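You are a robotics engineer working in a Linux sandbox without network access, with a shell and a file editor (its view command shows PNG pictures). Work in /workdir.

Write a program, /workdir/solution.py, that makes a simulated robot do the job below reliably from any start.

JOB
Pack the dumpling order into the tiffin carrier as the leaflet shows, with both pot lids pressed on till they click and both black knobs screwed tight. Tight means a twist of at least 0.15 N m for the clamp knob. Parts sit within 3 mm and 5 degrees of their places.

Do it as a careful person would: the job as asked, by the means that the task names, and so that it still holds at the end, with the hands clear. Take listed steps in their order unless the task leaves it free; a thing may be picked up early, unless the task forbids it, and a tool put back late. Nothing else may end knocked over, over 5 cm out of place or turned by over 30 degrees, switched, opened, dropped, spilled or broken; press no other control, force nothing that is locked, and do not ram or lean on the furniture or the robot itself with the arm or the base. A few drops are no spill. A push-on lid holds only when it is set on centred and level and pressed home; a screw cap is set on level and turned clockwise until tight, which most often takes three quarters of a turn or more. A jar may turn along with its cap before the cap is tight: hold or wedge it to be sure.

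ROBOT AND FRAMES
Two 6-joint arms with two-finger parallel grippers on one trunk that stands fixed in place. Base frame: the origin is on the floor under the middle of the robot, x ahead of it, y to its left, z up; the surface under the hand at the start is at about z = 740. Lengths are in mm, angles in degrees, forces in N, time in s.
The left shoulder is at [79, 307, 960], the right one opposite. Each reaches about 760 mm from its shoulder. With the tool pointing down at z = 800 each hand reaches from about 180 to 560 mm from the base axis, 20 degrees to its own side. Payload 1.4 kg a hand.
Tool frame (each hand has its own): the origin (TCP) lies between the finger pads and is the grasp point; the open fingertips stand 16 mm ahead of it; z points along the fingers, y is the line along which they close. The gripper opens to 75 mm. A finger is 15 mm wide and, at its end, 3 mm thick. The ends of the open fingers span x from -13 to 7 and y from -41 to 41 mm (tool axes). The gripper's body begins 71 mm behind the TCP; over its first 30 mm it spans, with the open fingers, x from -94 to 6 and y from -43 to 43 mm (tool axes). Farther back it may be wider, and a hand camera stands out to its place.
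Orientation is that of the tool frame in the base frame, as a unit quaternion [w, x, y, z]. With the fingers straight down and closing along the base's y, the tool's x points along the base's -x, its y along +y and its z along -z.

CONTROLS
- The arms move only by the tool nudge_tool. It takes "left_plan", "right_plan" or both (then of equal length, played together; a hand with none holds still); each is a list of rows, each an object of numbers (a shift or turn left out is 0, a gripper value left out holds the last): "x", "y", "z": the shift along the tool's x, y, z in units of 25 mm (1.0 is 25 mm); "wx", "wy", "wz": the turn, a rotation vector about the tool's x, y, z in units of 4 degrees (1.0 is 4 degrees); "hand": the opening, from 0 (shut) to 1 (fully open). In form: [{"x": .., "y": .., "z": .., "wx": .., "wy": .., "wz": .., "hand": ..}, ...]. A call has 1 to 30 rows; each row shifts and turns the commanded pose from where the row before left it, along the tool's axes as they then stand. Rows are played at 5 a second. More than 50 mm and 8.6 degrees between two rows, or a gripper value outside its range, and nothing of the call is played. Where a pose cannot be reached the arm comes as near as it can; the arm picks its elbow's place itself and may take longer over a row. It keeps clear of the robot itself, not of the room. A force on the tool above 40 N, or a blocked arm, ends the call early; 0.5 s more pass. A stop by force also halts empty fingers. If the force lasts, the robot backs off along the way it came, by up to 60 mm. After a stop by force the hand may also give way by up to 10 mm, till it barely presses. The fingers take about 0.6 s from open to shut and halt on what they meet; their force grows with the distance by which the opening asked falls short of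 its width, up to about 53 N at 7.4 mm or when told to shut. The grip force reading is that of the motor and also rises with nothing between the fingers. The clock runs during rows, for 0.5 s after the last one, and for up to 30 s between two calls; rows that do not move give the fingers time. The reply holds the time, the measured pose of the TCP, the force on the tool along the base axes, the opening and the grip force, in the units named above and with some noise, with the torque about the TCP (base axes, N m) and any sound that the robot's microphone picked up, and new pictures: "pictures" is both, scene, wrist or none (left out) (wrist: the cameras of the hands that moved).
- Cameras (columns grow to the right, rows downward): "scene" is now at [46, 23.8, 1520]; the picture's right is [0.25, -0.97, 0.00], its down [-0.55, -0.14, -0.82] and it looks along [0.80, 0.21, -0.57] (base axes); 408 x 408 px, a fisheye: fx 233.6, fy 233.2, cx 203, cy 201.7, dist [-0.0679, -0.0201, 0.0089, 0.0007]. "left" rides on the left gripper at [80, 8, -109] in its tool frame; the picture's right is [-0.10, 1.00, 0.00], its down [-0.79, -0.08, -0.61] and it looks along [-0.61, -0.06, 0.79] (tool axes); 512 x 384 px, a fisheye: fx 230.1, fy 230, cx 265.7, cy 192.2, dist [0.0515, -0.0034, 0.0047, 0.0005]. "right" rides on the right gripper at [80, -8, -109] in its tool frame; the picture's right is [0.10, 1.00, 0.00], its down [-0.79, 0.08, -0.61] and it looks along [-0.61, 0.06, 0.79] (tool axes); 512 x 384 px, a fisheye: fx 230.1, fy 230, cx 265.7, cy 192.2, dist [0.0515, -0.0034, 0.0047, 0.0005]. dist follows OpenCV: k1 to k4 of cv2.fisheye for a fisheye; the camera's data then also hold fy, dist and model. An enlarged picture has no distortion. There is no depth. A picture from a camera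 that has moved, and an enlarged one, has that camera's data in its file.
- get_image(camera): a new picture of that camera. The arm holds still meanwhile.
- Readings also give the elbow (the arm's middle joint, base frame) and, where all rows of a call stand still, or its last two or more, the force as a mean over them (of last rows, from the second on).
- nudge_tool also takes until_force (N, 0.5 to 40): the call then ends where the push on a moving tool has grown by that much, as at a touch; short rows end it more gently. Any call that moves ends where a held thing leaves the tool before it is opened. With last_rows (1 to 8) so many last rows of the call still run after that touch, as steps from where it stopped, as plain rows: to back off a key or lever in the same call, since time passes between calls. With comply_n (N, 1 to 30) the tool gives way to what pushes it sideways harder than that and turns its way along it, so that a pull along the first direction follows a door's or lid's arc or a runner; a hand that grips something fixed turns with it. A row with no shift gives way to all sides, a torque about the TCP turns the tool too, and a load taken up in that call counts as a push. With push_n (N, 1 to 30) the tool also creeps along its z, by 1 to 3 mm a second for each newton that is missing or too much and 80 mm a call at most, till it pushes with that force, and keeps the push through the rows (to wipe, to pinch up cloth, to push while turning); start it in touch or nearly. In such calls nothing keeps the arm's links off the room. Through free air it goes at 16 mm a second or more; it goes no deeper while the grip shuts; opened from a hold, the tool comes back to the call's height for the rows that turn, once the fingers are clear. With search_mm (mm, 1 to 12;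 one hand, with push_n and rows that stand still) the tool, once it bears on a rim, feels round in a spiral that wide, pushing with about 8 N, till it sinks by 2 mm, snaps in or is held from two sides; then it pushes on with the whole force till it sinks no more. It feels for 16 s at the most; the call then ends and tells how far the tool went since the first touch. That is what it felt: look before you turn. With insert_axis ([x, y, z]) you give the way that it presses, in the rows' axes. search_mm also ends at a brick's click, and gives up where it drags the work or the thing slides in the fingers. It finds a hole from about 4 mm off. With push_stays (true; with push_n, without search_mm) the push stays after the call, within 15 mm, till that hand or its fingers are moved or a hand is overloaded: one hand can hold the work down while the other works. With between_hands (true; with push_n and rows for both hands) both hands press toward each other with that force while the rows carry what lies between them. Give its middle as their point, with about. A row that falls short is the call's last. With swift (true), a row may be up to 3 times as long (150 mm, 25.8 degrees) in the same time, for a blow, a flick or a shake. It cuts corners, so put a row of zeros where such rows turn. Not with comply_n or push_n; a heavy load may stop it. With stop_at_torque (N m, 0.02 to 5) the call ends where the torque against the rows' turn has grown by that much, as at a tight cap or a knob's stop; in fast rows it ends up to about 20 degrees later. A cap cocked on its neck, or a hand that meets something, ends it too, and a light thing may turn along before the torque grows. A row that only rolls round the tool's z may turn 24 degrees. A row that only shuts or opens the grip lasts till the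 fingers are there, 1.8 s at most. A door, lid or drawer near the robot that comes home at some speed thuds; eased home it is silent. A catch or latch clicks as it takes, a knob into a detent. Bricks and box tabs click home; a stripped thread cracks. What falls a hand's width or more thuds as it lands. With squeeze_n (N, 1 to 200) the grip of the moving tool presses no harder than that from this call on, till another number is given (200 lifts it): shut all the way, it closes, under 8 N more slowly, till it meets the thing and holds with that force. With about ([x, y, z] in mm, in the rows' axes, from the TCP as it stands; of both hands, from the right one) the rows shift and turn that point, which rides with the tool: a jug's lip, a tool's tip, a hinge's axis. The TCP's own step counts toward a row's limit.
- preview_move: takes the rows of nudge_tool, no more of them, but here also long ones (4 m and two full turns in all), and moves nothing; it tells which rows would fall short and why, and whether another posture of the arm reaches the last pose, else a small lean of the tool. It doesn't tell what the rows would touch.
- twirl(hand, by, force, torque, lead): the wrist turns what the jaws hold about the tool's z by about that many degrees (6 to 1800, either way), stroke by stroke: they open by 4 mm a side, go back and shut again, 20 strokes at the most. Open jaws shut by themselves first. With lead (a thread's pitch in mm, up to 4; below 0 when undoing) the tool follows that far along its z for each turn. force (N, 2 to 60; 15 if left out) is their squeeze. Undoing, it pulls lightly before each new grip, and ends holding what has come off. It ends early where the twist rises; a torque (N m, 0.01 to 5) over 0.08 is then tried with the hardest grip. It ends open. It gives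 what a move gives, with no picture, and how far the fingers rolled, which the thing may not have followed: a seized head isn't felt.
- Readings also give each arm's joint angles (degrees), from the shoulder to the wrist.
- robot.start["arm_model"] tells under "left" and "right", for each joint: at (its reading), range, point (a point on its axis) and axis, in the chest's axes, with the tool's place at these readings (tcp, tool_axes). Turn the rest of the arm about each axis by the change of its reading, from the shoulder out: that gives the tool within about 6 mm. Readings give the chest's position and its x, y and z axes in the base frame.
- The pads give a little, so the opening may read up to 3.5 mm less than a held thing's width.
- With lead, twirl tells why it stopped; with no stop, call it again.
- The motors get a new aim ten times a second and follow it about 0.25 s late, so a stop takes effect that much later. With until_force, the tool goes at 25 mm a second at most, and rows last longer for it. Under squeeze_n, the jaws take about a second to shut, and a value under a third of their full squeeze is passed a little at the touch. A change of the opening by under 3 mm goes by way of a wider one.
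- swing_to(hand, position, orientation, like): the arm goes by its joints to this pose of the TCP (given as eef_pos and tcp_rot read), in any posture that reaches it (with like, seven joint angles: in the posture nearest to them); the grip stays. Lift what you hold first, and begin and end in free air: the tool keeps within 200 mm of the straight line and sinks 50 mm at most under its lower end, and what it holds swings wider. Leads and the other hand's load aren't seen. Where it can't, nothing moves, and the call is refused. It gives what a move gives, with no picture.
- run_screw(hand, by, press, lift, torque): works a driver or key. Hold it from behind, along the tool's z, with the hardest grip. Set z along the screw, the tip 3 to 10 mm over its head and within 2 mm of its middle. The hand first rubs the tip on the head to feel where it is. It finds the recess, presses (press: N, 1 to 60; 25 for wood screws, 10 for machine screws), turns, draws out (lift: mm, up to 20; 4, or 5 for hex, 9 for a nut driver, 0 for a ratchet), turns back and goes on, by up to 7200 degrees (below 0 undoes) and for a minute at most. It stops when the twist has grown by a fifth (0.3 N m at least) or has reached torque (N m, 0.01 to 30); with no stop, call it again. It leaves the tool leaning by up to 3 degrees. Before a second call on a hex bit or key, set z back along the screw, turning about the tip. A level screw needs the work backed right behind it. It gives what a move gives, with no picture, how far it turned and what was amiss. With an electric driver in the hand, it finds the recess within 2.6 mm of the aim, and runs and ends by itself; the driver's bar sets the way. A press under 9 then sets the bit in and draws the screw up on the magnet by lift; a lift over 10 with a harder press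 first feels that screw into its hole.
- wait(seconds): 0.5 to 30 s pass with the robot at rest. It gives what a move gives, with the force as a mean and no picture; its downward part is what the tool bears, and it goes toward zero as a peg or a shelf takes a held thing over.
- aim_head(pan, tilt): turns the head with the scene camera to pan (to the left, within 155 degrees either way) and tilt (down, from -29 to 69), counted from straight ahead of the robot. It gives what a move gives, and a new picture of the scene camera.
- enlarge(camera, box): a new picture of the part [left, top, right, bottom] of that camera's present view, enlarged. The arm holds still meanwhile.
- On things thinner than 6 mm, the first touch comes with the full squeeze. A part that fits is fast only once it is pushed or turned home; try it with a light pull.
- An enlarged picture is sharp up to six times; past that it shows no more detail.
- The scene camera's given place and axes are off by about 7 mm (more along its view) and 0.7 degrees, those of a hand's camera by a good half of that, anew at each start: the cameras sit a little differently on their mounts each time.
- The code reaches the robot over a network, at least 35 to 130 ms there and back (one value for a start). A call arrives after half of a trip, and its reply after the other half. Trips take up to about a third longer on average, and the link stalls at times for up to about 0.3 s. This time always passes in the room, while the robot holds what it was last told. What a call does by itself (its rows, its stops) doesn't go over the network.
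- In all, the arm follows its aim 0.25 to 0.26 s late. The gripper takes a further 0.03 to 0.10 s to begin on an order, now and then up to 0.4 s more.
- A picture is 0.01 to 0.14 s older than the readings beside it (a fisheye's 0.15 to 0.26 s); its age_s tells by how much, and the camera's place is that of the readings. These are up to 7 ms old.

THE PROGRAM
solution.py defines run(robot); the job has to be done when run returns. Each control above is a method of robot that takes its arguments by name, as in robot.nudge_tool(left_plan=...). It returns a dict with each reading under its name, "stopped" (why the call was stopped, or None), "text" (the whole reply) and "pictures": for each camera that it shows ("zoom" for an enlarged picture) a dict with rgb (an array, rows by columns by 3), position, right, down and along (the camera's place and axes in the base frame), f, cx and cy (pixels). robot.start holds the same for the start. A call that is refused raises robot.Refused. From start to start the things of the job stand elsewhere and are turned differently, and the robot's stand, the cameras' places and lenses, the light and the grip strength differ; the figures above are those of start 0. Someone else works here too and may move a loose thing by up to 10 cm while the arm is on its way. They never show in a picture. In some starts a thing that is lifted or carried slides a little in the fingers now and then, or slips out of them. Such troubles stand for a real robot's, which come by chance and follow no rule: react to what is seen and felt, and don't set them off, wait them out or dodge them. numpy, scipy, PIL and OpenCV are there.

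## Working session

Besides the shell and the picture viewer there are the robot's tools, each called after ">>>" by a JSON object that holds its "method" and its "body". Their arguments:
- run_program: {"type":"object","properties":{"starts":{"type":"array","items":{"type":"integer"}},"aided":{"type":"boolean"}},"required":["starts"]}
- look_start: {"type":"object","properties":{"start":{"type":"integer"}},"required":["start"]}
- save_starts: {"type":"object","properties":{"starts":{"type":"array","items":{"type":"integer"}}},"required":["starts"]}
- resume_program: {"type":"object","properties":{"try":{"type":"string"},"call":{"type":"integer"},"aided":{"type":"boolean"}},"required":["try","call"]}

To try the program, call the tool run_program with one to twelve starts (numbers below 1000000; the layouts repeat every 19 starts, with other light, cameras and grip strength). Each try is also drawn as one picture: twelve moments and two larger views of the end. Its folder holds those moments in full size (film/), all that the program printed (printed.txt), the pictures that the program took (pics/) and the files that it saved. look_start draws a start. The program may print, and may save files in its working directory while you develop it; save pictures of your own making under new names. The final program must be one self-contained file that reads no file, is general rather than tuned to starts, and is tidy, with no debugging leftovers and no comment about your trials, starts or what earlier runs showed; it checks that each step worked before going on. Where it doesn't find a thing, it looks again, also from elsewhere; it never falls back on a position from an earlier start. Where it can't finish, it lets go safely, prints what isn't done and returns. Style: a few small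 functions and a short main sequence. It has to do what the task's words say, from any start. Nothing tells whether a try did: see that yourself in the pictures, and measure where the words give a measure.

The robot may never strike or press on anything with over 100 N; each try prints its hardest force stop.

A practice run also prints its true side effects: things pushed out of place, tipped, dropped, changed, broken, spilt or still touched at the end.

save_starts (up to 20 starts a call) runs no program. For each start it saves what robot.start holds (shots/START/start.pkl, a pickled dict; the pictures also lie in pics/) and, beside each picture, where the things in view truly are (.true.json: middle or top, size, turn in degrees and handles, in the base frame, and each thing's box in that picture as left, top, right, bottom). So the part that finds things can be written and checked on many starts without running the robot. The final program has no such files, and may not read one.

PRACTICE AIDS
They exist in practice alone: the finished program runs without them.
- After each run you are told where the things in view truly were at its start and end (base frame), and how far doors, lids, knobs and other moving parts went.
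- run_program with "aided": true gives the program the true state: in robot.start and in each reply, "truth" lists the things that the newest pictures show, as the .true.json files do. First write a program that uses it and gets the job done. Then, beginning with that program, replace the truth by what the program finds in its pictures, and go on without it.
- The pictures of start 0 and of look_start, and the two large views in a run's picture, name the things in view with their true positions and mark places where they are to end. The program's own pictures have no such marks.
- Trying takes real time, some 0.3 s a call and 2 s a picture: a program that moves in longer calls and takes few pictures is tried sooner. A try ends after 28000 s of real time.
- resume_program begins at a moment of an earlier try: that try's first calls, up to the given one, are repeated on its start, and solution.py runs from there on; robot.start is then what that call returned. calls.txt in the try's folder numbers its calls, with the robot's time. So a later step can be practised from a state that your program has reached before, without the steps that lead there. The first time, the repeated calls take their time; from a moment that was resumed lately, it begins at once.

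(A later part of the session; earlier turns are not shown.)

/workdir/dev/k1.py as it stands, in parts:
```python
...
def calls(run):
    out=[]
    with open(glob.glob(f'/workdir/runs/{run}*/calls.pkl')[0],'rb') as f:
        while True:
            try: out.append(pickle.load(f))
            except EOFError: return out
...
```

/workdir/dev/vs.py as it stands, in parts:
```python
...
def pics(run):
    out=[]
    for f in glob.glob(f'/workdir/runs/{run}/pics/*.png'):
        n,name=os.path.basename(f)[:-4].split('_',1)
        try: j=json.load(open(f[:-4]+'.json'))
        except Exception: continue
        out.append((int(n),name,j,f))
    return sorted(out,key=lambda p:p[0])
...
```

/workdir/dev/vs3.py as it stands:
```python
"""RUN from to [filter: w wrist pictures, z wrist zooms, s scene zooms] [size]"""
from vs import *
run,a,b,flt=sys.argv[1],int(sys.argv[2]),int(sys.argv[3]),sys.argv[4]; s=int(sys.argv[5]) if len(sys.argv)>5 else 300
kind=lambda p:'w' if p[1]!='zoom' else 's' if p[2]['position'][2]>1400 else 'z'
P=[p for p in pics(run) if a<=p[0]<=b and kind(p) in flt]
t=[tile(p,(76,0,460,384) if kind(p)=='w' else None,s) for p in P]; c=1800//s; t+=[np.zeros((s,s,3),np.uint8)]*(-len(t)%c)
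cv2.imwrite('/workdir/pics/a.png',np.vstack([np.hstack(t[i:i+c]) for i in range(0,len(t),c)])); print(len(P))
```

View /workdir/pics/b.png

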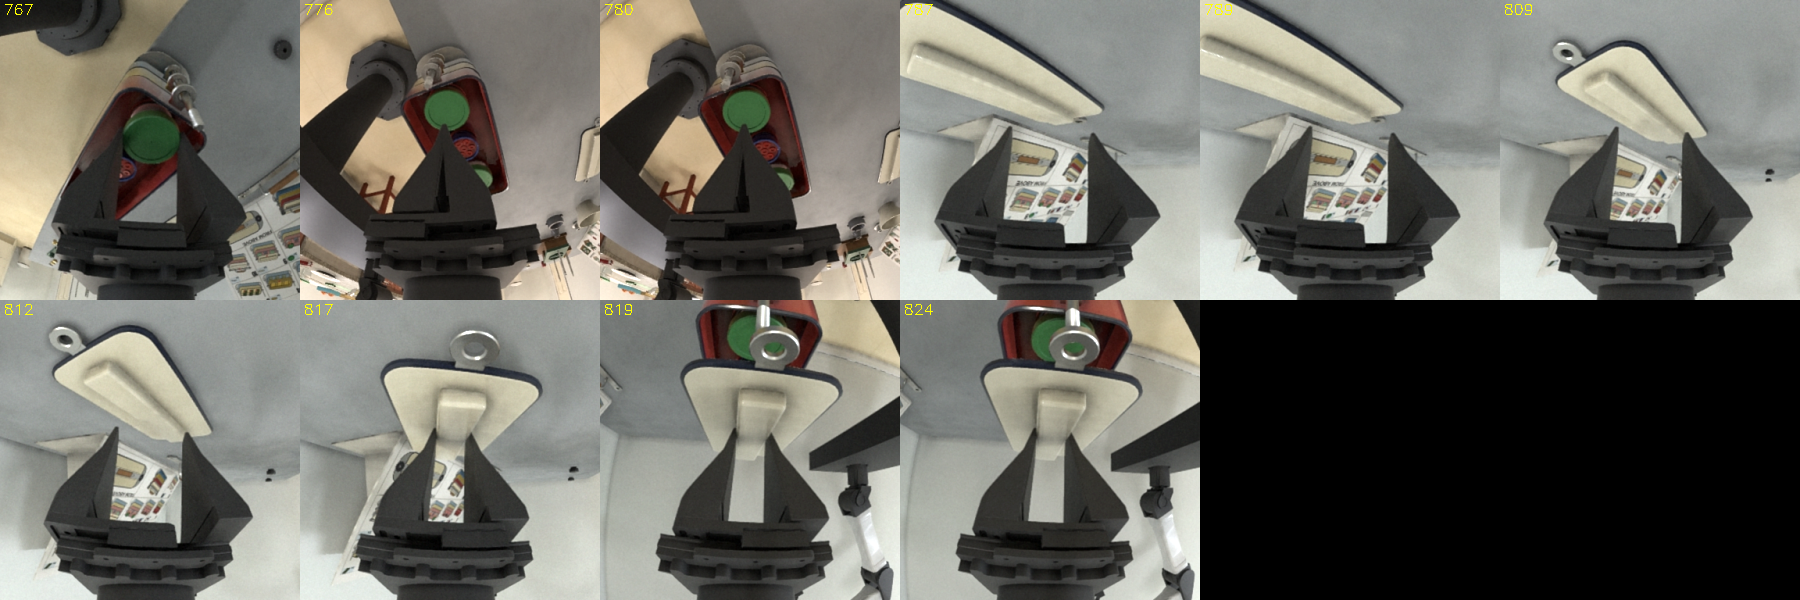

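View /workdir/pics/a.png

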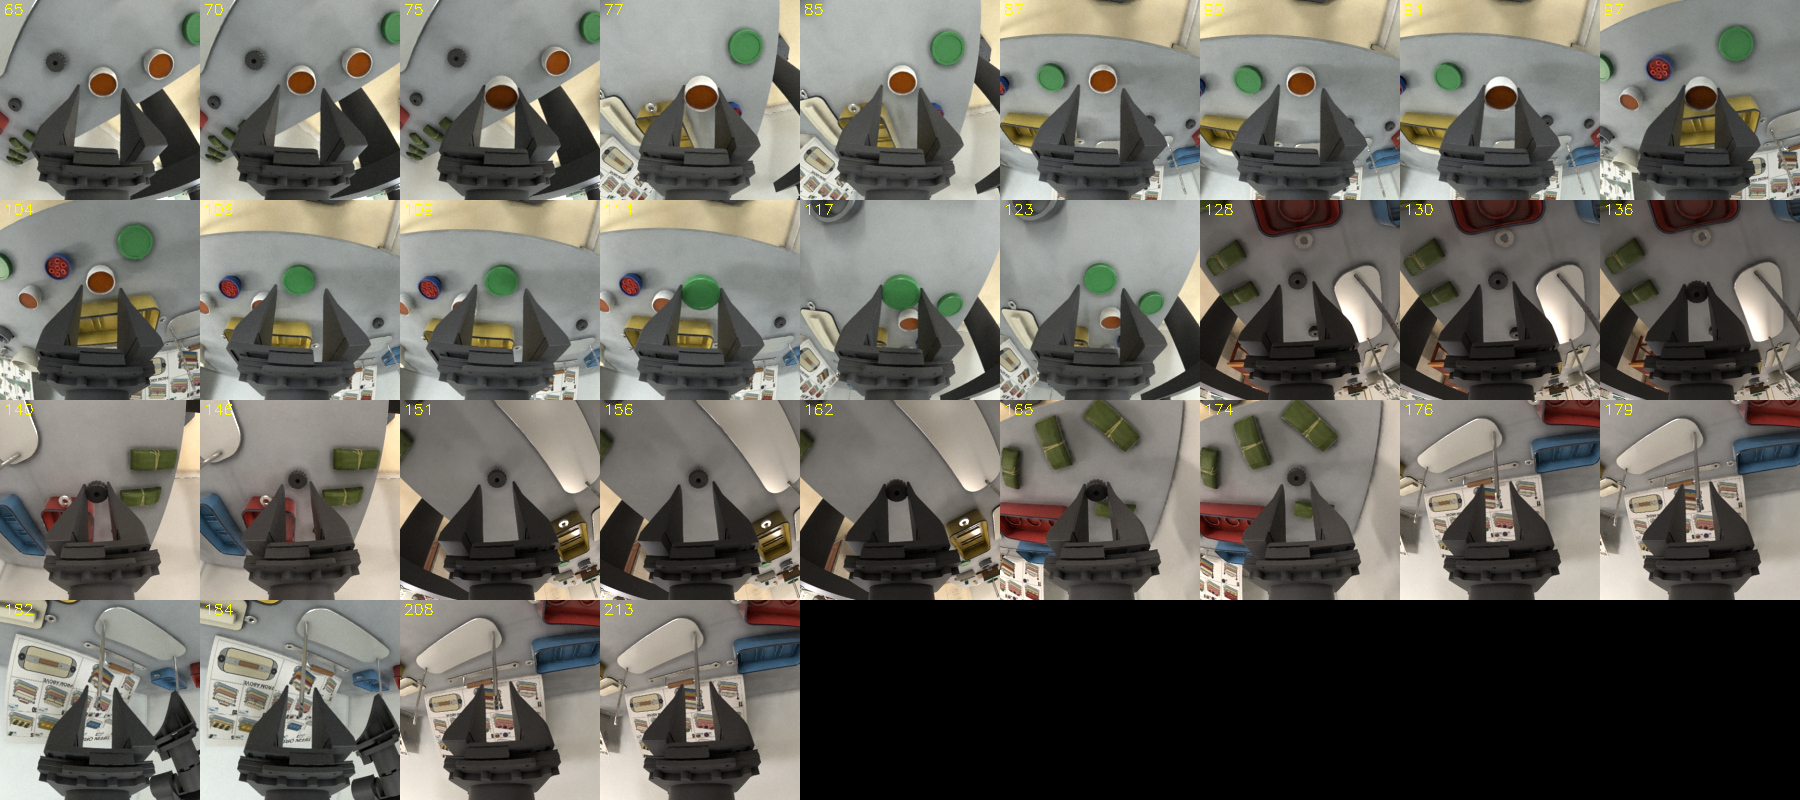

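>>> {"method": "run_program", "body": {"starts": [120,133,135,138]}}

```text
start 120: the program ran to its end; ended at 632 s after 398 calls; force stops 0; side effects: tiffin parcel5 on the floor; picture: runs/039_start120/film.png
truly, at the start (base frame, mm): carrier frame middle [662.0, 17.0, 815.0], turned -70.0 degrees; parcel tin middle [736.0, 303.0, 758.0], turned -93.0 degrees; steamed leaf parcel middle [489.0, 445.0, 748.0], turned 115.0 degrees; steamed leaf parcel middle [516.0, 342.0, 748.0], turned 3.0 degrees; steamed leaf parcel middle [490.0, 265.0, 748.0], turned -11.0 degrees; parcel tin middle [618.0, -220.0, 758.0], turned -91.0 degrees; steamed leaf parcel middle [596.0, 426.0, 748.0], turned -158.0 degrees; steamed leaf parcel middle [487.0, 172.0, 748.0], turned 102.0 degrees; steamed leaf parcel middle [523.0, 77.0, 748.0], turned 10.0 degrees; sauce tin middle [619.0, 273.0, 758.0], turned -89.0 degrees; sauce pot middle [443.0, 7.0, 751.0], turned -138.0 degrees; sauce pot middle [525.0, -125.0, 751.0], turned 9.0 degrees; chilli dish middle [482.0, -266.0, 750.0], turned -5.0 degrees; tin cover middle [725.0, -236.0, 747.0], turned -90.0 degrees; carrying handle middle [763.0, 35.0, 762.0], turned -89.0 degrees; sauce pot lid middle [515.0, -420.0, 745.0], turned -92.0 degrees
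truly, at the end (base frame, mm): carrier frame middle [466.0, -17.0, 815.0], turned -89.0 degrees; parcel tin middle [467.0, -16.0, 765.0], turned -89.0 degrees; steamed leaf parcel middle [489.0, 452.0, 748.0], turned 117.0 degrees; steamed leaf parcel middle [516.0, 342.0, 748.0], turned 3.0 degrees; steamed leaf parcel middle [490.0, 265.0, 748.0], turned -11.0 degrees; parcel tin middle [618.0, -220.0, 758.0], turned -91.0 degrees; steamed leaf parcel middle [596.0, 426.0, 748.0], turned -158.0 degrees; steamed leaf parcel middle [487.0, 172.0, 748.0], turned 102.0 degrees; sauce tin middle [619.0, 272.0, 758.0], turned -89.0 degrees; sauce pot middle [475.0, -480.0, 751.0], turned 117.0 degrees; sauce pot middle [475.0, -326.0, 751.0], turned 8.0 degrees; chilli dish middle [482.0, -266.0, 750.0], turned -5.0 degrees; tin cover middle [725.0, -236.0, 747.0], turned -90.0 degrees; carrying handle middle [763.0, 35.0, 762.0], turned -89.0 degrees; sauce pot lid middle [515.0, -420.0, 745.0], turned -92.0 degrees; sauce pot lid middle [531.0, -354.0, 745.0], turned -78.0 degrees
Setback after 1 steps: the parcel is not where it was
Setback after 1 steps: the fingers missed the parcel
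Setback after 1 steps: the fingers missed the parcel
Setback after 1 steps: the parcel is not where it was
Setback after 1 steps: the parcel is not where it was
Setback after 1 steps: the parcel has slipped out
Setback after 1 steps: the fingers missed the parcel
Setback after 1 steps: the fingers missed the parcel
Setback after 1 steps: the fingers missed the parcel
Setback after 1 steps: stopped in row 3 (left hand): the held thing left the tool; the commanded pose is now the measured one
Not done: placing the parcel (blue tin)
Not done: placing the parcel (blue tin)
Not done: placing the parcel (blue tin)
Not done: placing the yellow tin (frame)
Not done: placing the parcel (yellow tin)
Not done: placing the parcel (yellow tin)
Not done: placing the parcel (yellow tin)
Not done: placing the red tin (frame)
Not done: placing the dish (red tin)
Not done: placing the pot (red tin)
Not done: placing the pot (red tin)
Not done: placing the lid (red tin)
Not done: placing the lid (red tin)
Not done: placing the cover (frame)
Not done: placing the handle (frame)
Not done: placing the knob (frame)
Not done: placing the knob (frame)
Not done: screwing down the knob (frame)
Not done: screwing down the knob (frame)
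Not done: screwing down the knob (frame)
Not done: screwing down the knob (frame)

start 133: the program ran to its end; ended at 1152 s after 647 calls; force stops 0; side effects: none; picture: runs/039_start133/film.png
truly, at the start (base frame, mm): carrier frame middle [628.0, -37.0, 815.0], turned -92.0 degrees; parcel tin middle [786.0, 289.0, 758.0], turned 171.0 degrees; steamed leaf parcel middle [465.0, 326.0, 748.0], turned 20.0 degrees; steamed leaf parcel middle [472.0, 259.0, 748.0], turned -16.0 degrees; steamed leaf parcel middle [460.0, 114.0, 748.0], turned 62.0 degrees; parcel tin middle [580.0, -269.0, 758.0], turned -89.0 degrees; steamed leaf parcel middle [446.0, 406.0, 748.0], turned 81.0 degrees; steamed leaf parcel middle [726.0, 144.0, 748.0], turned 178.0 degrees; steamed leaf parcel middle [452.0, -69.0, 748.0], turned -87.0 degrees; sauce tin middle [573.0, 254.0, 758.0], turned -90.0 degrees; sauce pot middle [465.0, 23.0, 751.0], turned 1.0 degrees; sauce pot middle [469.0, -182.0, 751.0], turned 17.0 degrees; chilli dish middle [435.0, -447.0, 750.0], turned 111.0 degrees; tin cover middle [783.0, -331.0, 747.0], turned -166.0 degrees; carrying handle middle [714.0, -57.0, 762.0], turned -87.0 degrees; sauce pot lid middle [472.0, -307.0, 745.0], turned -81.0 degrees
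truly, at the end (base frame, mm): carrier frame middle [416.0, -6.0, 815.0], turned -91.0 degrees; parcel tin middle [416.0, -7.0, 765.0], turned 89.0 degrees; steamed leaf parcel middle [417.0, 45.0, 795.0], turned -1.0 degrees; parcel tin middle [416.0, -5.0, 801.0], turned 89.0 degrees; steamed leaf parcel middle [497.0, 318.0, 754.0], turned 31.0 degrees; steamed leaf parcel middle [726.0, 144.0, 748.0], turned 178.0 degrees; sauce tin middle [562.0, 27.0, 758.0], turned -120.0 degrees; sauce pot middle [417.0, 198.0, 751.0], turned -58.0 degrees; sauce pot middle [469.0, -182.0, 751.0], turned 17.0 degrees; chilli dish middle [435.0, -447.0, 750.0], turned 111.0 degrees; tin cover middle [783.0, -331.0, 747.0], turned -166.0 degrees; carrying handle middle [714.0, -57.0, 762.0], turned -87.0 degrees; sauce pot lid middle [472.0, -307.0, 745.0], turned -81.0 degrees; sauce pot lid middle [405.0, -265.0, 745.0], turned 10.0 degrees; clamp knob middle [513.0, 126.0, 747.0], turned 76.0 degrees
Setback after 0 steps: the parcel is not where it was
Setback after 6 steps: stopped in row 10 (left hand): the held thing left the tool; the commanded pose is now the measured one
Setback after 6 steps: the parcel is not where it was
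Setback after 6 steps: the parcel is not where it was
Setback after 6 steps: the parcel is not where it was
Setback after 6 steps: the parcel is not where it was
Setback after 6 steps: the parcel is not where it was
Setback after 6 steps: the parcel is not where it was
Setback after 6 steps: the parcel is not where it was
Setback after 6 steps: the parcel is not where it was
Setback after 6 steps: the parcel is not where it was
Not done: placing the parcel (yellow tin)
Not done: placing the parcel (yellow tin)
Not done: placing the red tin (frame)
Not done: placing the dish (red tin)
Not done: placing the pot (red tin)
Not done: placing the pot (red tin)
Not done: placing the lid (red tin)
Not done: placing the lid (red tin)
Not done: placing the cover (frame)
Not done: placing the handle (frame)
Not done: placing the knob (frame)
Not done: placing the knob (frame)
Not done: screwing down the knob (frame)
Not done: screwing down the knob (frame)
Not done: screwing down the knob (frame)
Not done: screwing down the knob (frame)

start 135: the program ran to its end; ended at 1826 s after 1062 calls; force stops 0; side effects: none; picture: runs/039_start135/film.png
truly, at the start (base frame, mm): carrier frame middle [572.0, -27.0, 815.0], turned -96.0 degrees; parcel tin middle [700.0, 295.0, 758.0], turned -114.0 degrees; steamed leaf parcel middle [410.0, 220.0, 748.0], turned -165.0 degrees; steamed leaf parcel middle [369.0, 407.0, 748.0], turned 0.0 degrees; steamed leaf parcel middle [509.0, 414.0, 748.0], turned 2.0 degrees; parcel tin middle [504.0, -351.0, 758.0], turned -74.0 degrees; steamed leaf parcel middle [394.0, 163.0, 748.0], turned -1.0 degrees; steamed leaf parcel middle [395.0, 100.0, 748.0], turned -9.0 degrees; steamed leaf parcel middle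 [403.0, 29.0, 748.0], turned 13.0 degrees; sauce tin middle [532.0, 228.0, 758.0], turned -89.0 degrees; sauce pot middle [475.0, -55.0, 751.0], turned 51.0 degrees; sauce pot middle [413.0, -188.0, 751.0], turned -100.0 degrees; chilli dish middle [380.0, -459.0, 750.0], turned -76.0 degrees; tin cover middle [655.0, -284.0, 747.0], turned -84.0 degrees; carrying handle middle [683.0, -28.0, 762.0], turned -95.0 degrees; sauce pot lid middle [404.0, -46.0, 745.0], turned 112.0 degrees
truly, at the end (base frame, mm): carrier frame middle [376.0, -1.0, 815.0], turned -90.0 degrees; parcel tin middle [376.0, -1.0, 765.0], turned 90.0 degrees; parcel tin middle [376.0, 0.0, 801.0], turned 90.0 degrees; sauce tin middle [376.0, -1.0, 837.0], turned 90.0 degrees; tin cover middle [376.0, -1.0, 862.0], turned 90.0 degrees; carrying handle middle [376.0, -1.0, 891.0], turned -90.0 degrees; clamp knob middle [375.0, 95.0, 881.0], turned -95.0 degrees; clamp knob middle [376.0, -97.0, 881.0], turned 61.0 degrees
Setback after 0 steps: the parcel is not where it was
Setback after 3 steps: the parcel has shifted in the fingers
Setback after 3 steps: stopped in row 6 (left hand): the held thing left the tool; the commanded pose is now the measured one
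Setback after 3 steps: the parcel has slipped out

start 138: the program ran to its end; ended at 917 s after 518 calls; force stops 0; side effects: tiffin parcel0 broken; picture: runs/039_start138/film.png
truly, at the start (base frame, mm): carrier frame middle [553.0, 30.0, 815.0], turned -90.0 degrees; parcel tin middle [649.0, 287.0, 758.0], turned -83.0 degrees; steamed leaf parcel middle [439.0, 490.0, 748.0], turned 88.0 degrees; steamed leaf parcel middle [365.0, 373.0, 748.0], turned -8.0 degrees; steamed leaf parcel middle [400.0, 275.0, 748.0], turned 20.0 degrees; parcel tin middle [493.0, -226.0, 758.0], turned -85.0 degrees; steamed leaf parcel middle [506.0, 181.0, 748.0], turned 12.0 degrees; steamed leaf parcel middle [409.0, 59.0, 748.0], turned 16.0 degrees; steamed leaf parcel middle [406.0, -31.0, 748.0], turned -119.0 degrees; sauce tin middle [517.0, 325.0, 758.0], turned 85.0 degrees; sauce pot middle [681.0, 5.0, 751.0], turned -151.0 degrees; sauce pot middle [383.0, -103.0, 751.0], turned 91.0 degrees; chilli dish middle [482.0, -427.0, 750.0], turned -18.0 degrees; tin cover middle [634.0, -218.0, 747.0], turned -96.0 degrees; carrying handle middle [620.0, 47.0, 762.0], turned 88.0 degrees; sauce pot lid middle [401.0, -165.0, 745.0], turned 95.0 degrees
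truly, at the end (base frame, mm): carrier frame middle [373.0, -2.0, 815.0], turned -90.0 degrees; parcel tin middle [373.0, -3.0, 765.0], turned -90.0 degrees; steamed leaf parcel middle [442.0, 491.0, 748.0], turned 89.0 degrees; steamed leaf parcel middle [373.0, 48.0, 795.0], turned 0.0 degrees; parcel tin middle [373.0, -3.0, 801.0], turned -90.0 degrees; steamed leaf parcel middle [372.0, -54.0, 795.0], turned -1.0 degrees; sauce tin middle [517.0, 325.0, 758.0], turned 85.0 degrees; sauce pot middle [681.0, 5.0, 751.0], turned -151.0 degrees; sauce pot middle [390.0, -420.0, 751.0], turned 46.0 degrees; chilli dish middle [482.0, -427.0, 750.0], turned -18.0 degrees; tin cover middle [634.0, -218.0, 747.0], turned -96.0 degrees; carrying handle middle [620.0, 47.0, 762.0], turned 88.0 degrees; sauce pot lid middle [401.0, -165.0, 745.0], turned 95.0 degrees; sauce pot lid middle [380.0, -279.0, 745.0], turned 153.0 degrees
Setback after 7 steps: stopped in row 1 (left hand): the held thing left the tool; the commanded pose is now the measured one
Setback after 7 steps: the parcel is not where it was
Setback after 7 steps: the parcel is not where it was
Setback after 7 steps: the parcel is not where it was
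Setback after 7 steps: the parcel is not where it was
Setback after 7 steps: the parcel is not where it was
Setback after 7 steps: the parcel is not where it was
Setback after 7 steps: the fingers missed the parcel
Setback after 7 steps: the fingers missed the parcel
Setback after 7 steps: the fingers missed the parcel
Not done: placing the parcel (yellow tin)
Not done: placing the red tin (frame)
Not done: placing the dish (red tin)
Not done: placing the pot (red tin)
Not done: placing the pot (red tin)
Not done: placing the lid (red tin)
Not done: placing the lid (red tin)
Not done: placing the cover (frame)
Not done: placing the handle (frame)
Not done: placing the knob (frame)
Not done: placing the knob (frame)
Not done: screwing down the knob (frame)
Not done: screwing down the knob (frame)
Not done: screwing down the knob (frame)
Not done: screwing down the knob (frame)
```

```bash
cd /workdir/dev; python3 - <<'E'
from vs import *
for r in ('039_start120','039_start133','039_start138','039_start135'):
    P=pics(r); print(r,[p[0] for p in P if p[1]!='zoom' and p[0]>130][:140])
E
python3 vs3.py 039_start120 205 460 w 225
```

```text
039_start120 [132, 136, 138, 149, 151, 158, 163, 168, 171, 176, 181, 184, 192, 194, 197, 204, 209, 214, 216, 218, 223, 228, 248, 251, 272, 275, 296, 313, 330, 332, 357, 361, 381, 385, 409, 411, 431, 434]
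039_start133 [133, 141, 143, 150, 152, 154, 158, 160, 170, 172, 177, 179, 183, 186, 192, 195, 200, 204, 207, 213, 215, 217, 223, 225, 228, 235, 240, 245, 250, 252, 254, 260, 266, 268, 273, 275, 280, 285, 290, 297, 300, 304, 306, 308, 311, 317, 321, 324, 328, 332, 337, 342, 347, 354, 357, 362, 365, 371, 376, 381, 383, 387, 394, 397, 401, 403, 408, 411, 417, 421, 423, 427, 446, 464, 465, 467, 468, 470, 471, 475, 476, 481, 497, 498, 500, 501, 503, 504, 509, 510, 514, 530, 531, 534, 535, 537, 538, 542, 543, 547, 564, 565, 567, 568, 570, 571, 575, 576, 580, 597, 598, 600, 601, 603, 604, 608, 609, 614, 630, 631, 633, 634, 636, 637, 641, 642, 647, 663, 664, 666, 667, 669, 670, 674, 675, 680, 696]
039_start138 [135, 139, 141, 151, 153, 157, 160, 168, 171, 176, 181, 187, 192, 194, 196, 201, 208, 210, 215, 218, 223, 226, 232, 238, 241, 248, 250, 254, 259, 263, 265, 270, 272, 276, 282, 288, 290, 297, 299, 303, 308, 314, 319, 321, 325, 332, 334, 338, 340, 343, 349, 353, 355, 359, 361, 366, 371, 376, 381, 385, 409, 425, 442, 459, 475, 492, 508, 511, 535, 537, 558, 561]
039_start135 [135, 137, 142, 144, 151, 156, 159, 164, 166, 172, 174, 176, 180, 183, 196, 198, 201, 203, 210, 212, 218, 224, 230, 236, 241, 243, 245, 249, 254, 256, 261, 263, 265, 271, 275, 278, 283, 285, 290, 294, 300, 304, 306, 311, 315, 317, 320, 327, 343, 345, 352, 370, 374, 378, 380, 384, 389, 392, 397, 401, 403, 411, 418, 420, 425, 428, 431, 438, 443, 448, 450, 454, 461, 463, 467, 469, 472, 477, 482, 489, 491, 496, 498, 503, 509, 514, 520, 524, 529, 532, 536, 538, 543, 547, 549, 553, 556, 562, 567, 572, 577, 581, 587, 589, 593, 596, 600, 605, 609, 611, 616, 618, 622, 628, 633, 637, 639, 644, 646, 651, 656, 661, 663, 668, 671, 672, 675, 680, 684, 693, 697, 701, 704, 705, 708, 715, 724, 727, 734, 736]
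22
```

View /workdir/pics/a.png

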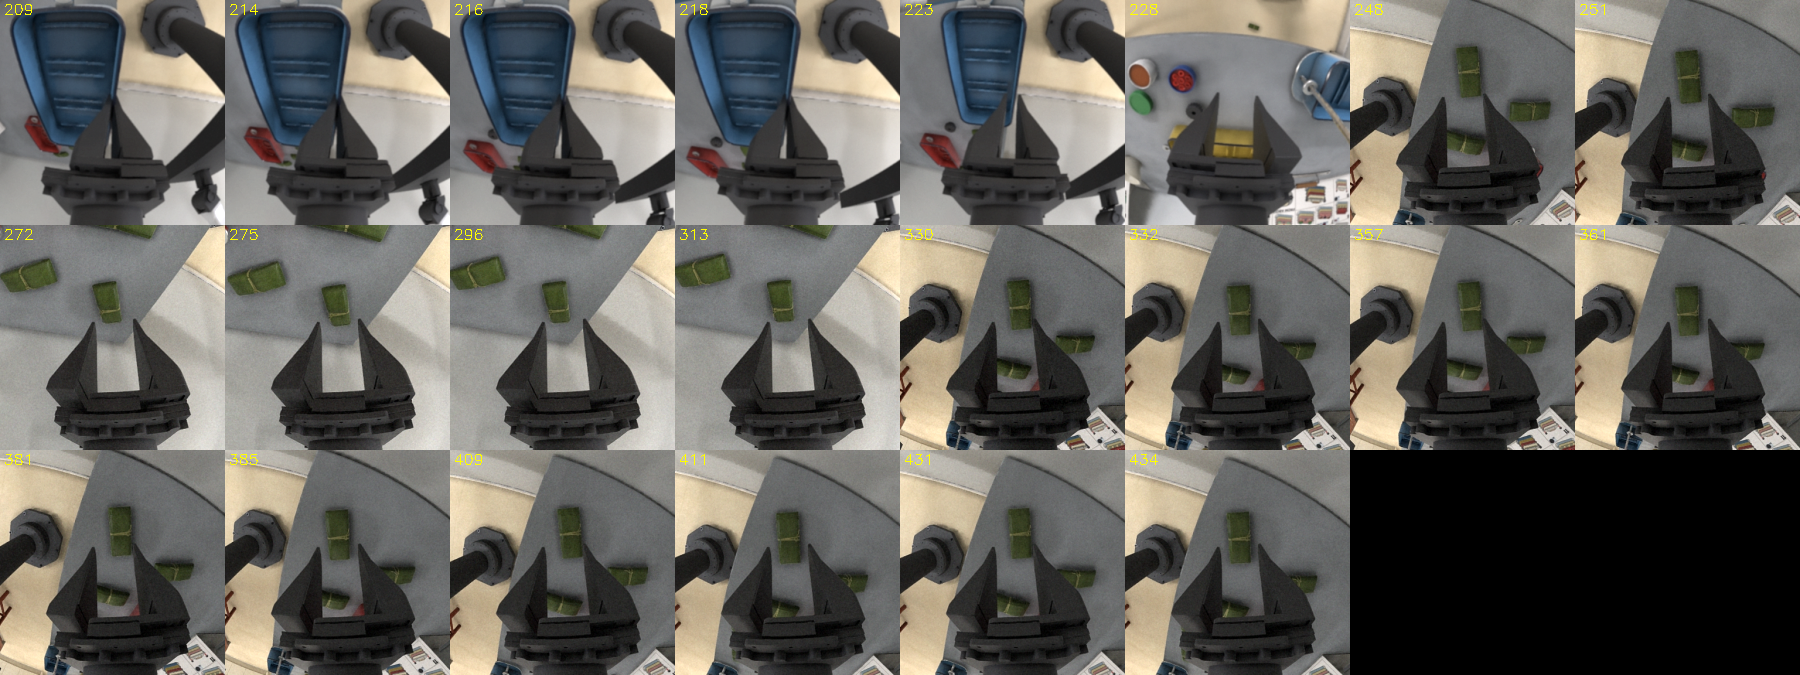

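```bash
cd /workdir/dev; python3 vs3.py 039_start120 25 205 w 200; cp ../pics/a.png ../pics/b.png; python3 vs3.py 039_start138 370 570 w 225; cp ../pics/a.png ../pics/c.png; python3 vs3.py 039_start133 415 482 w 225
```

```text
41
16
14
```

View /workdir/pics/b.png

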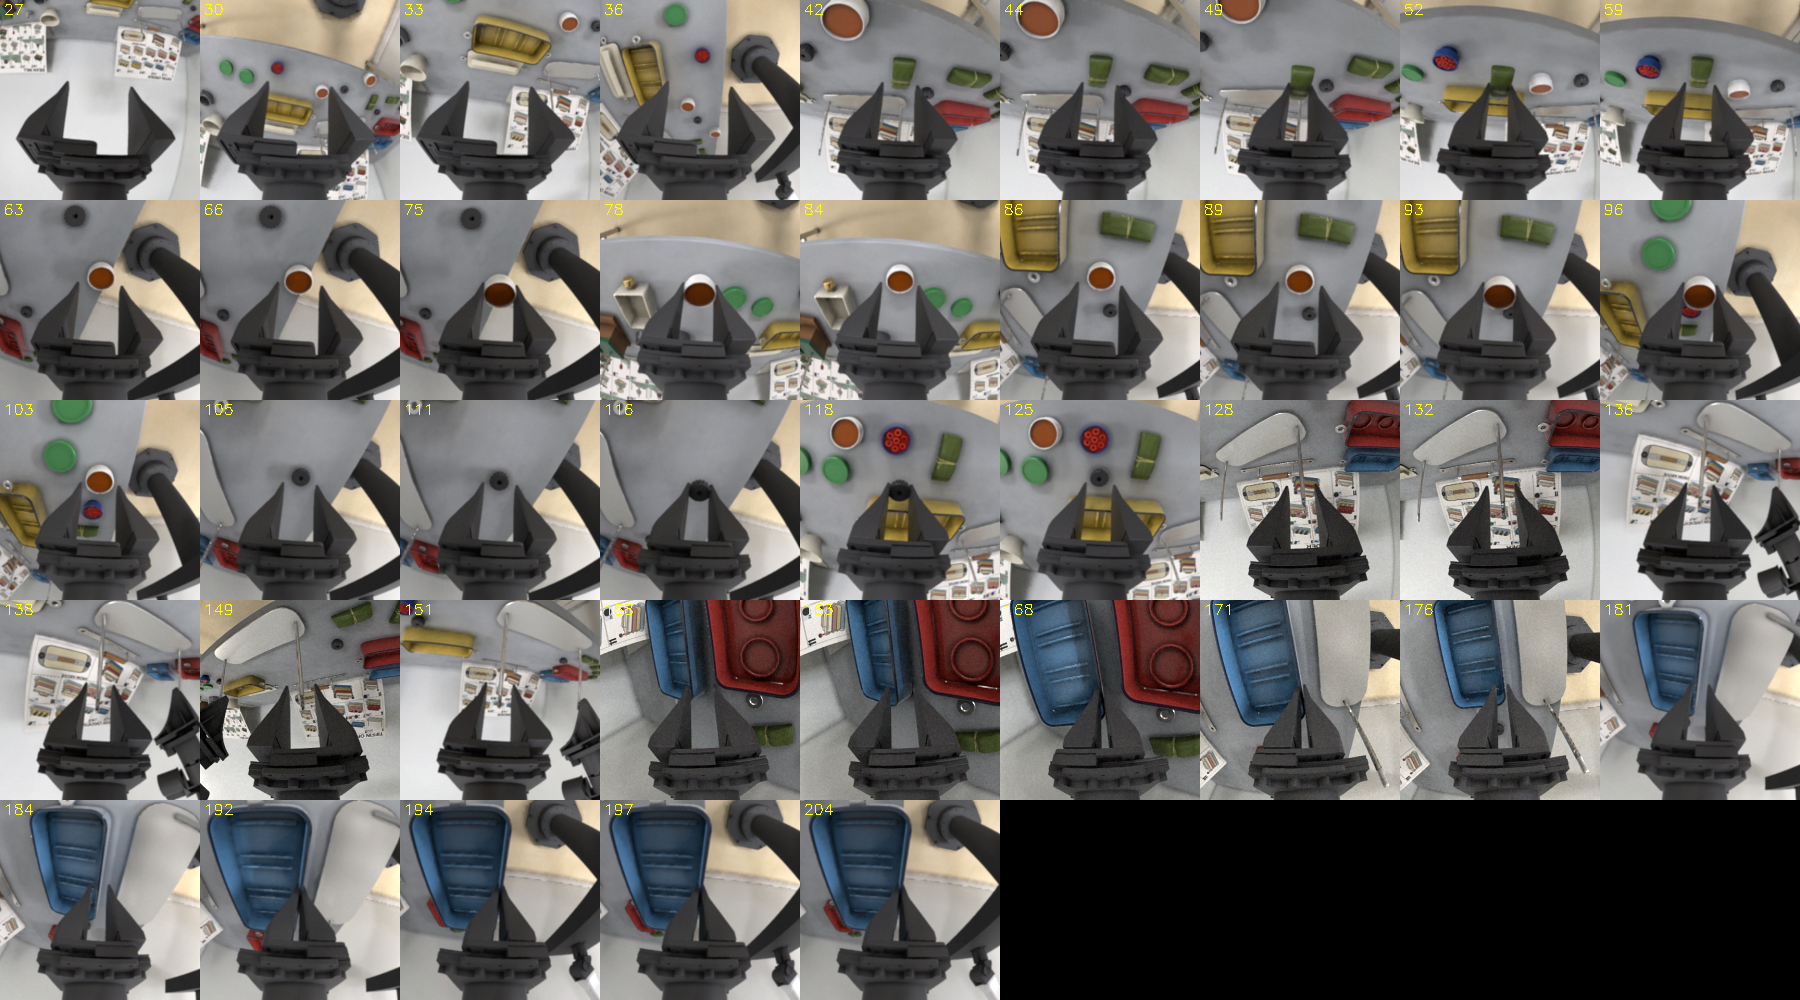

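View /workdir/pics/c.png

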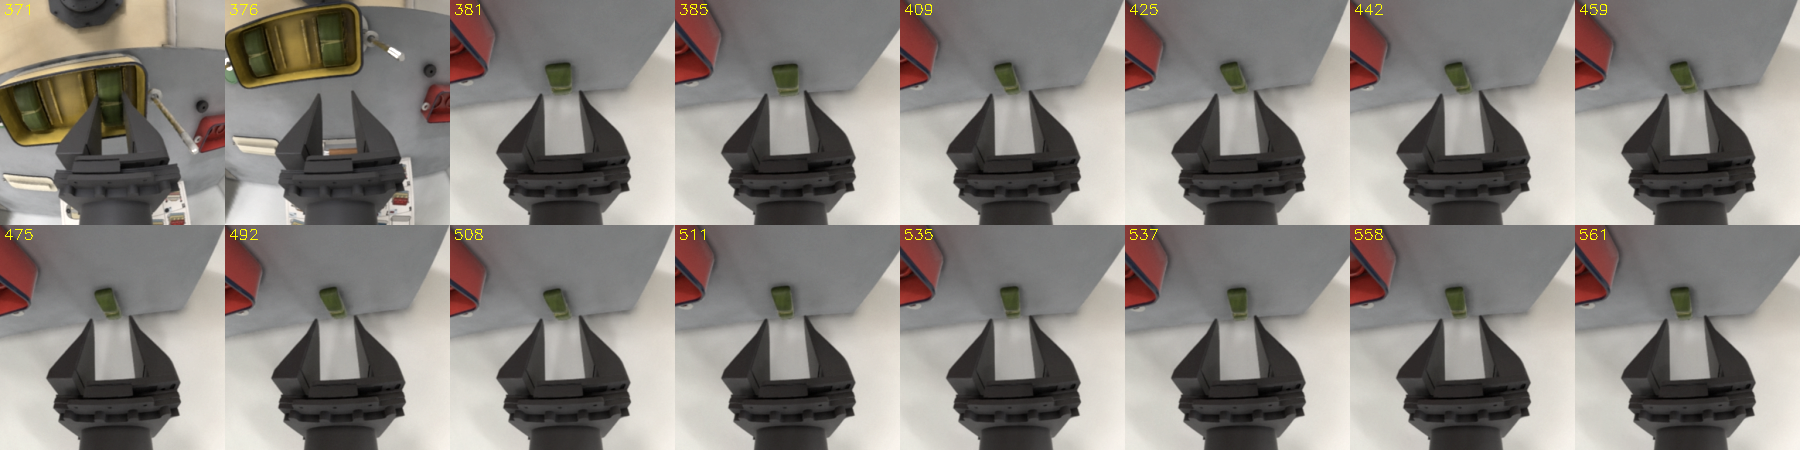

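View /workdir/pics/a.png

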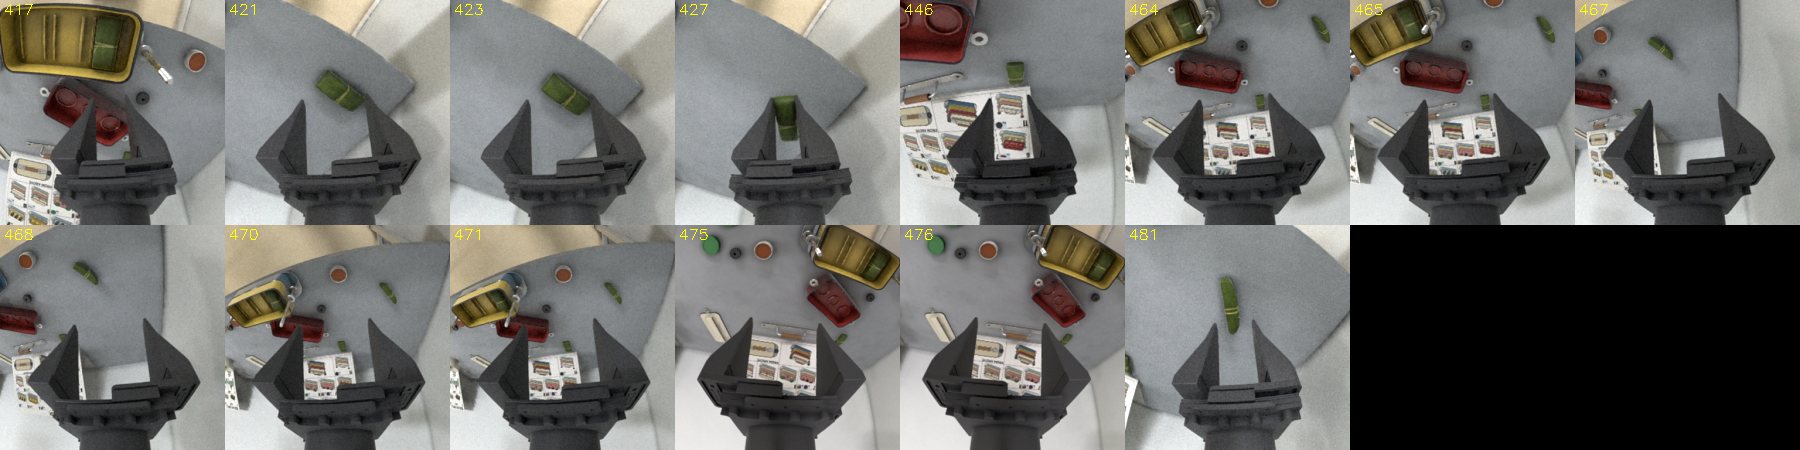

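```bash
cd /workdir/dev; cat > cl.py <<'E'
"""RUN from to: calls with picture numbers"""
from vs import *
run,a,b=sys.argv[1],int(sys.argv[2]),int(sys.argv[3])
C=[l.split() for l in open(f'/workdir/runs/{run}/calls.txt')]
P=[p for p in pics(run) if p[0]>0]; k=0; out=[]; tp=0; cur=0
for c in C:
    n,t,name=int(c[0]),float(c[1]),c[3]; s=''
    if name in('get_image','enlarge','aim_head'): cur=P[k][0]; s='#%d'%cur; k+=1
    if a<=cur<=b: out.append(f'{n}:{name[:3]}{s}' + (f'({t-tp:.1f})' if not s else ''))
    tp=t
print(k,len(P),' '.join(out))
E
python3 cl.py 039_start138 376 409;  python3 cl.py 039_start138 508 562; python3 cl.py 039_start120 223 275; python3 cl.py 039_start120 330 440;  python3 cl.py 039_start135 311 378; python3 cl.py 039_start133 417 446; python3 vs3.py 039_start120 140 240 s 300; ls ../runs/039_start120/film
```

```text
236 236 331:get#376 332:enl#377 333:enl#378 334:nud(20.7) 335:get#381 336:nud(1.9) 337:nud(1.8) 338:nud(1.8) 339:get#385 340:nud(1.9) 341:nud(1.8) 342:nud(1.8) 343:nud(2.6) 344:nud(0.8) 345:nud(1.2) 346:nud(1.2) 347:nud(2.1) 348:nud(4.8) 349:swi(0.9) 350:swi(0.8) 351:enl#397 352:enl#398 353:enl#399 354:enl#400 355:enl#401 356:enl#402 357:enl#403 358:enl#404 359:enl#405 360:enl#406 361:nud(20.5) 362:get#409 363:nud(1.1) 364:nud(5.0) 365:swi(0.9) 366:swi(0.8)
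236 236 458:get#508 459:nud(2.3) 460:nud(1.8) 461:get#511 462:nud(1.9) 463:nud(1.8) 464:nud(1.9) 465:nud(1.8) 466:nud(2.0) 467:nud(1.5) 468:nud(1.2) 469:nud(2.0) 470:nud(4.9) 471:swi(0.8) 472:swi(0.8) 473:enl#524 474:enl#525 475:enl#526 476:enl#527 477:enl#528 478:enl#529 479:enl#530 480:enl#531 481:enl#532 482:enl#533 483:nud(18.7) 484:get#535 485:nud(2.0) 486:get#537 487:nud(1.9) 488:nud(2.0) 489:nud(1.6) 490:nud(1.2) 491:nud(2.0) 492:nud(4.9) 493:swi(0.8) 494:swi(0.8) 495:enl#547 496:enl#548 497:enl#549 498:enl#550 499:enl#551 500:enl#552 501:enl#553 502:enl#554 503:enl#555 504:enl#556 505:nud(18.8) 506:get#558 507:nud(1.9) 508:nud(1.8) 509:get#561 510:nud(1.9) 511:nud(1.8) 512:nud(2.0) 513:nud(2.0) 514:nud(1.3) 515:nud(2.0) 516:nud(4.8) 517:swi(0.8) 518:swi(0.9)
183 183 190:get#223 191:enl#224 192:enl#225 193:nud(10.2) 194:nud(1.0) 195:get#228 196:enl#229 197:swi(3.2) 198:nud(1.4) 199:nud(5.6) 200:swi(0.8) 201:enl#235 202:enl#236 203:enl#237 204:enl#238 205:enl#239 206:enl#240 207:enl#241 208:enl#242 209:enl#243 210:enl#244 211:swi(5.8) 212:nud(6.1) 213:get#248 214:nud(2.2) 215:nud(1.8) 216:get#251 217:nud(2.0) 218:nud(2.0) 219:nud(2.0) 220:nud(1.3) 221:nud(2.0) 222:nud(6.0) 223:swi(0.8) 224:swi(0.9) 225:enl#261 226:enl#262 227:enl#263 228:enl#264 229:enl#265 230:enl#266 231:enl#267 232:enl#268 233:enl#269 234:enl#270 235:nud(7.7) 236:get#272 237:nud(1.9) 238:nud(1.8) 239:get#275 240:nud(1.9) 241:nud(2.8) 242:nud(2.0) 243:nud(1.2) 244:nud(2.1) 245:nud(5.6) 246:swi(0.8) 247:swi(0.8)
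183 183 291:get#330 292:nud(2.2) 293:get#332 294:nud(1.9) 295:nud(1.8) 296:nud(1.9) 297:nud(1.8) 298:nud(2.8) 299:nud(2.0) 300:nud(2.5) 301:nud(1.0) 302:nud(2.2) 303:nud(5.6) 304:swi(0.9) 305:swi(0.8) 306:enl#346 307:enl#347 308:enl#348 309:enl#349 310:enl#350 311:enl#351 312:enl#352 313:enl#353 314:enl#354 315:enl#355 316:nud(10.0) 317:get#357 318:nud(2.5) 319:nud(1.9) 320:get#361 321:nud(2.0) 322:nud(1.8) 323:nud(2.0) 324:nud(1.2) 325:nud(2.1) 326:nud(5.8) 327:swi(0.8) 328:swi(0.8) 329:enl#370 330:enl#371 331:enl#372 332:enl#373 333:enl#374 334:enl#375 335:enl#376 336:enl#377 337:enl#378 338:enl#379 339:nud(7.2) 340:get#381 341:nud(2.2) 342:nud(2.0) 343:get#385 344:nud(2.0) 345:nud(1.8) 346:nud(1.8) 347:nud(1.8) 348:nud(2.0) 349:nud(2.1) 350:nud(1.2) 351:nud(2.0) 352:nud(5.9) 353:swi(0.8) 354:swi(0.8) 355:enl#397 356:enl#398 357:enl#399 358:enl#400 359:enl#401 360:enl#402 361:enl#403 362:enl#404 363:enl#405 364:enl#406 365:nud(10.6) 366:get#409 367:nud(2.6) 368:get#411 369:nud(2.0) 370:nud(2.0) 371:nud(2.0) 372:nud(1.1) 373:nud(2.0) 374:nud(6.2) 375:swi(0.8) 376:swi(0.8) 377:enl#420 378:enl#421 379:enl#422 380:enl#423 381:enl#424 382:enl#425 383:enl#426 384:enl#427 385:enl#428 386:enl#429 387:nud(7.7) 388:get#431 389:nud(2.2) 390:get#434 391:nud(1.9) 392:nud(2.1) 393:nud(1.1) 394:nud(2.0) 395:nud(1.2) 396:nud(6.3) 397:swi(0.8) 398:swi(0.8)
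377 377 271:get#311 272:nud(7.4) 273:nud(1.4) 274:get#315 275:nud(2.3) 276:get#317 277:nud(10.2) 278:nud(1.8) 279:get#320 280:nud(2.1) 281:nud(1.8) 282:nud(1.6) 283:nud(1.6) 284:nud(2.0) 285:get#327 286:nud(1.3) 287:nud(4.9) 288:swi(0.8) 289:swi(0.8) 290:enl#332 291:enl#333 292:enl#334 293:enl#335 294:enl#336 295:enl#337 296:enl#338 297:enl#339 298:enl#340 299:enl#341 300:nud(6.6) 301:get#343 302:nud(2.0) 303:get#345 304:nud(1.9) 305:nud(1.8) 306:nud(2.0) 307:nud(2.2) 308:nud(2.2) 309:get#352 310:nud(2.9) 311:nud(2.4) 312:nud(1.2) 313:nud(4.8) 314:swi(0.9) 315:swi(0.7) 316:enl#359 317:enl#360 318:enl#361 319:enl#362 320:enl#363 321:enl#364 322:enl#365 323:enl#366 324:enl#367 325:enl#368 326:nud(8.9) 327:get#370 328:nud(1.9) 329:nud(1.8) 330:get#374 331:nud(1.9) 332:nud(2.1) 333:nud(1.8) 334:get#378 335:nud(6.1)
308 308 374:get#417 375:enl#418 376:enl#419 377:nud(6.8) 378:get#421 379:nud(1.9) 380:get#423 381:nud(1.8) 382:nud(3.9) 383:nud(1.8) 384:get#427 385:nud(2.9) 386:nud(1.8) 387:nud(1.0) 388:nud(5.5) 389:swi(0.8) 390:swi(0.8) 391:enl#435 392:enl#436 393:enl#437 394:enl#438 395:enl#439 396:enl#440 397:enl#441 398:enl#442 399:enl#443 400:enl#444 401:nud(12.4) 402:get#446
12
00_0s.png
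01_24s.png
02_48s.png
03_81s.png
04_114s.png
05_149s.png
06_187s.png
07_261s.png
08_323s.png
09_421s.png
10_521s.png
11_632s.png
```

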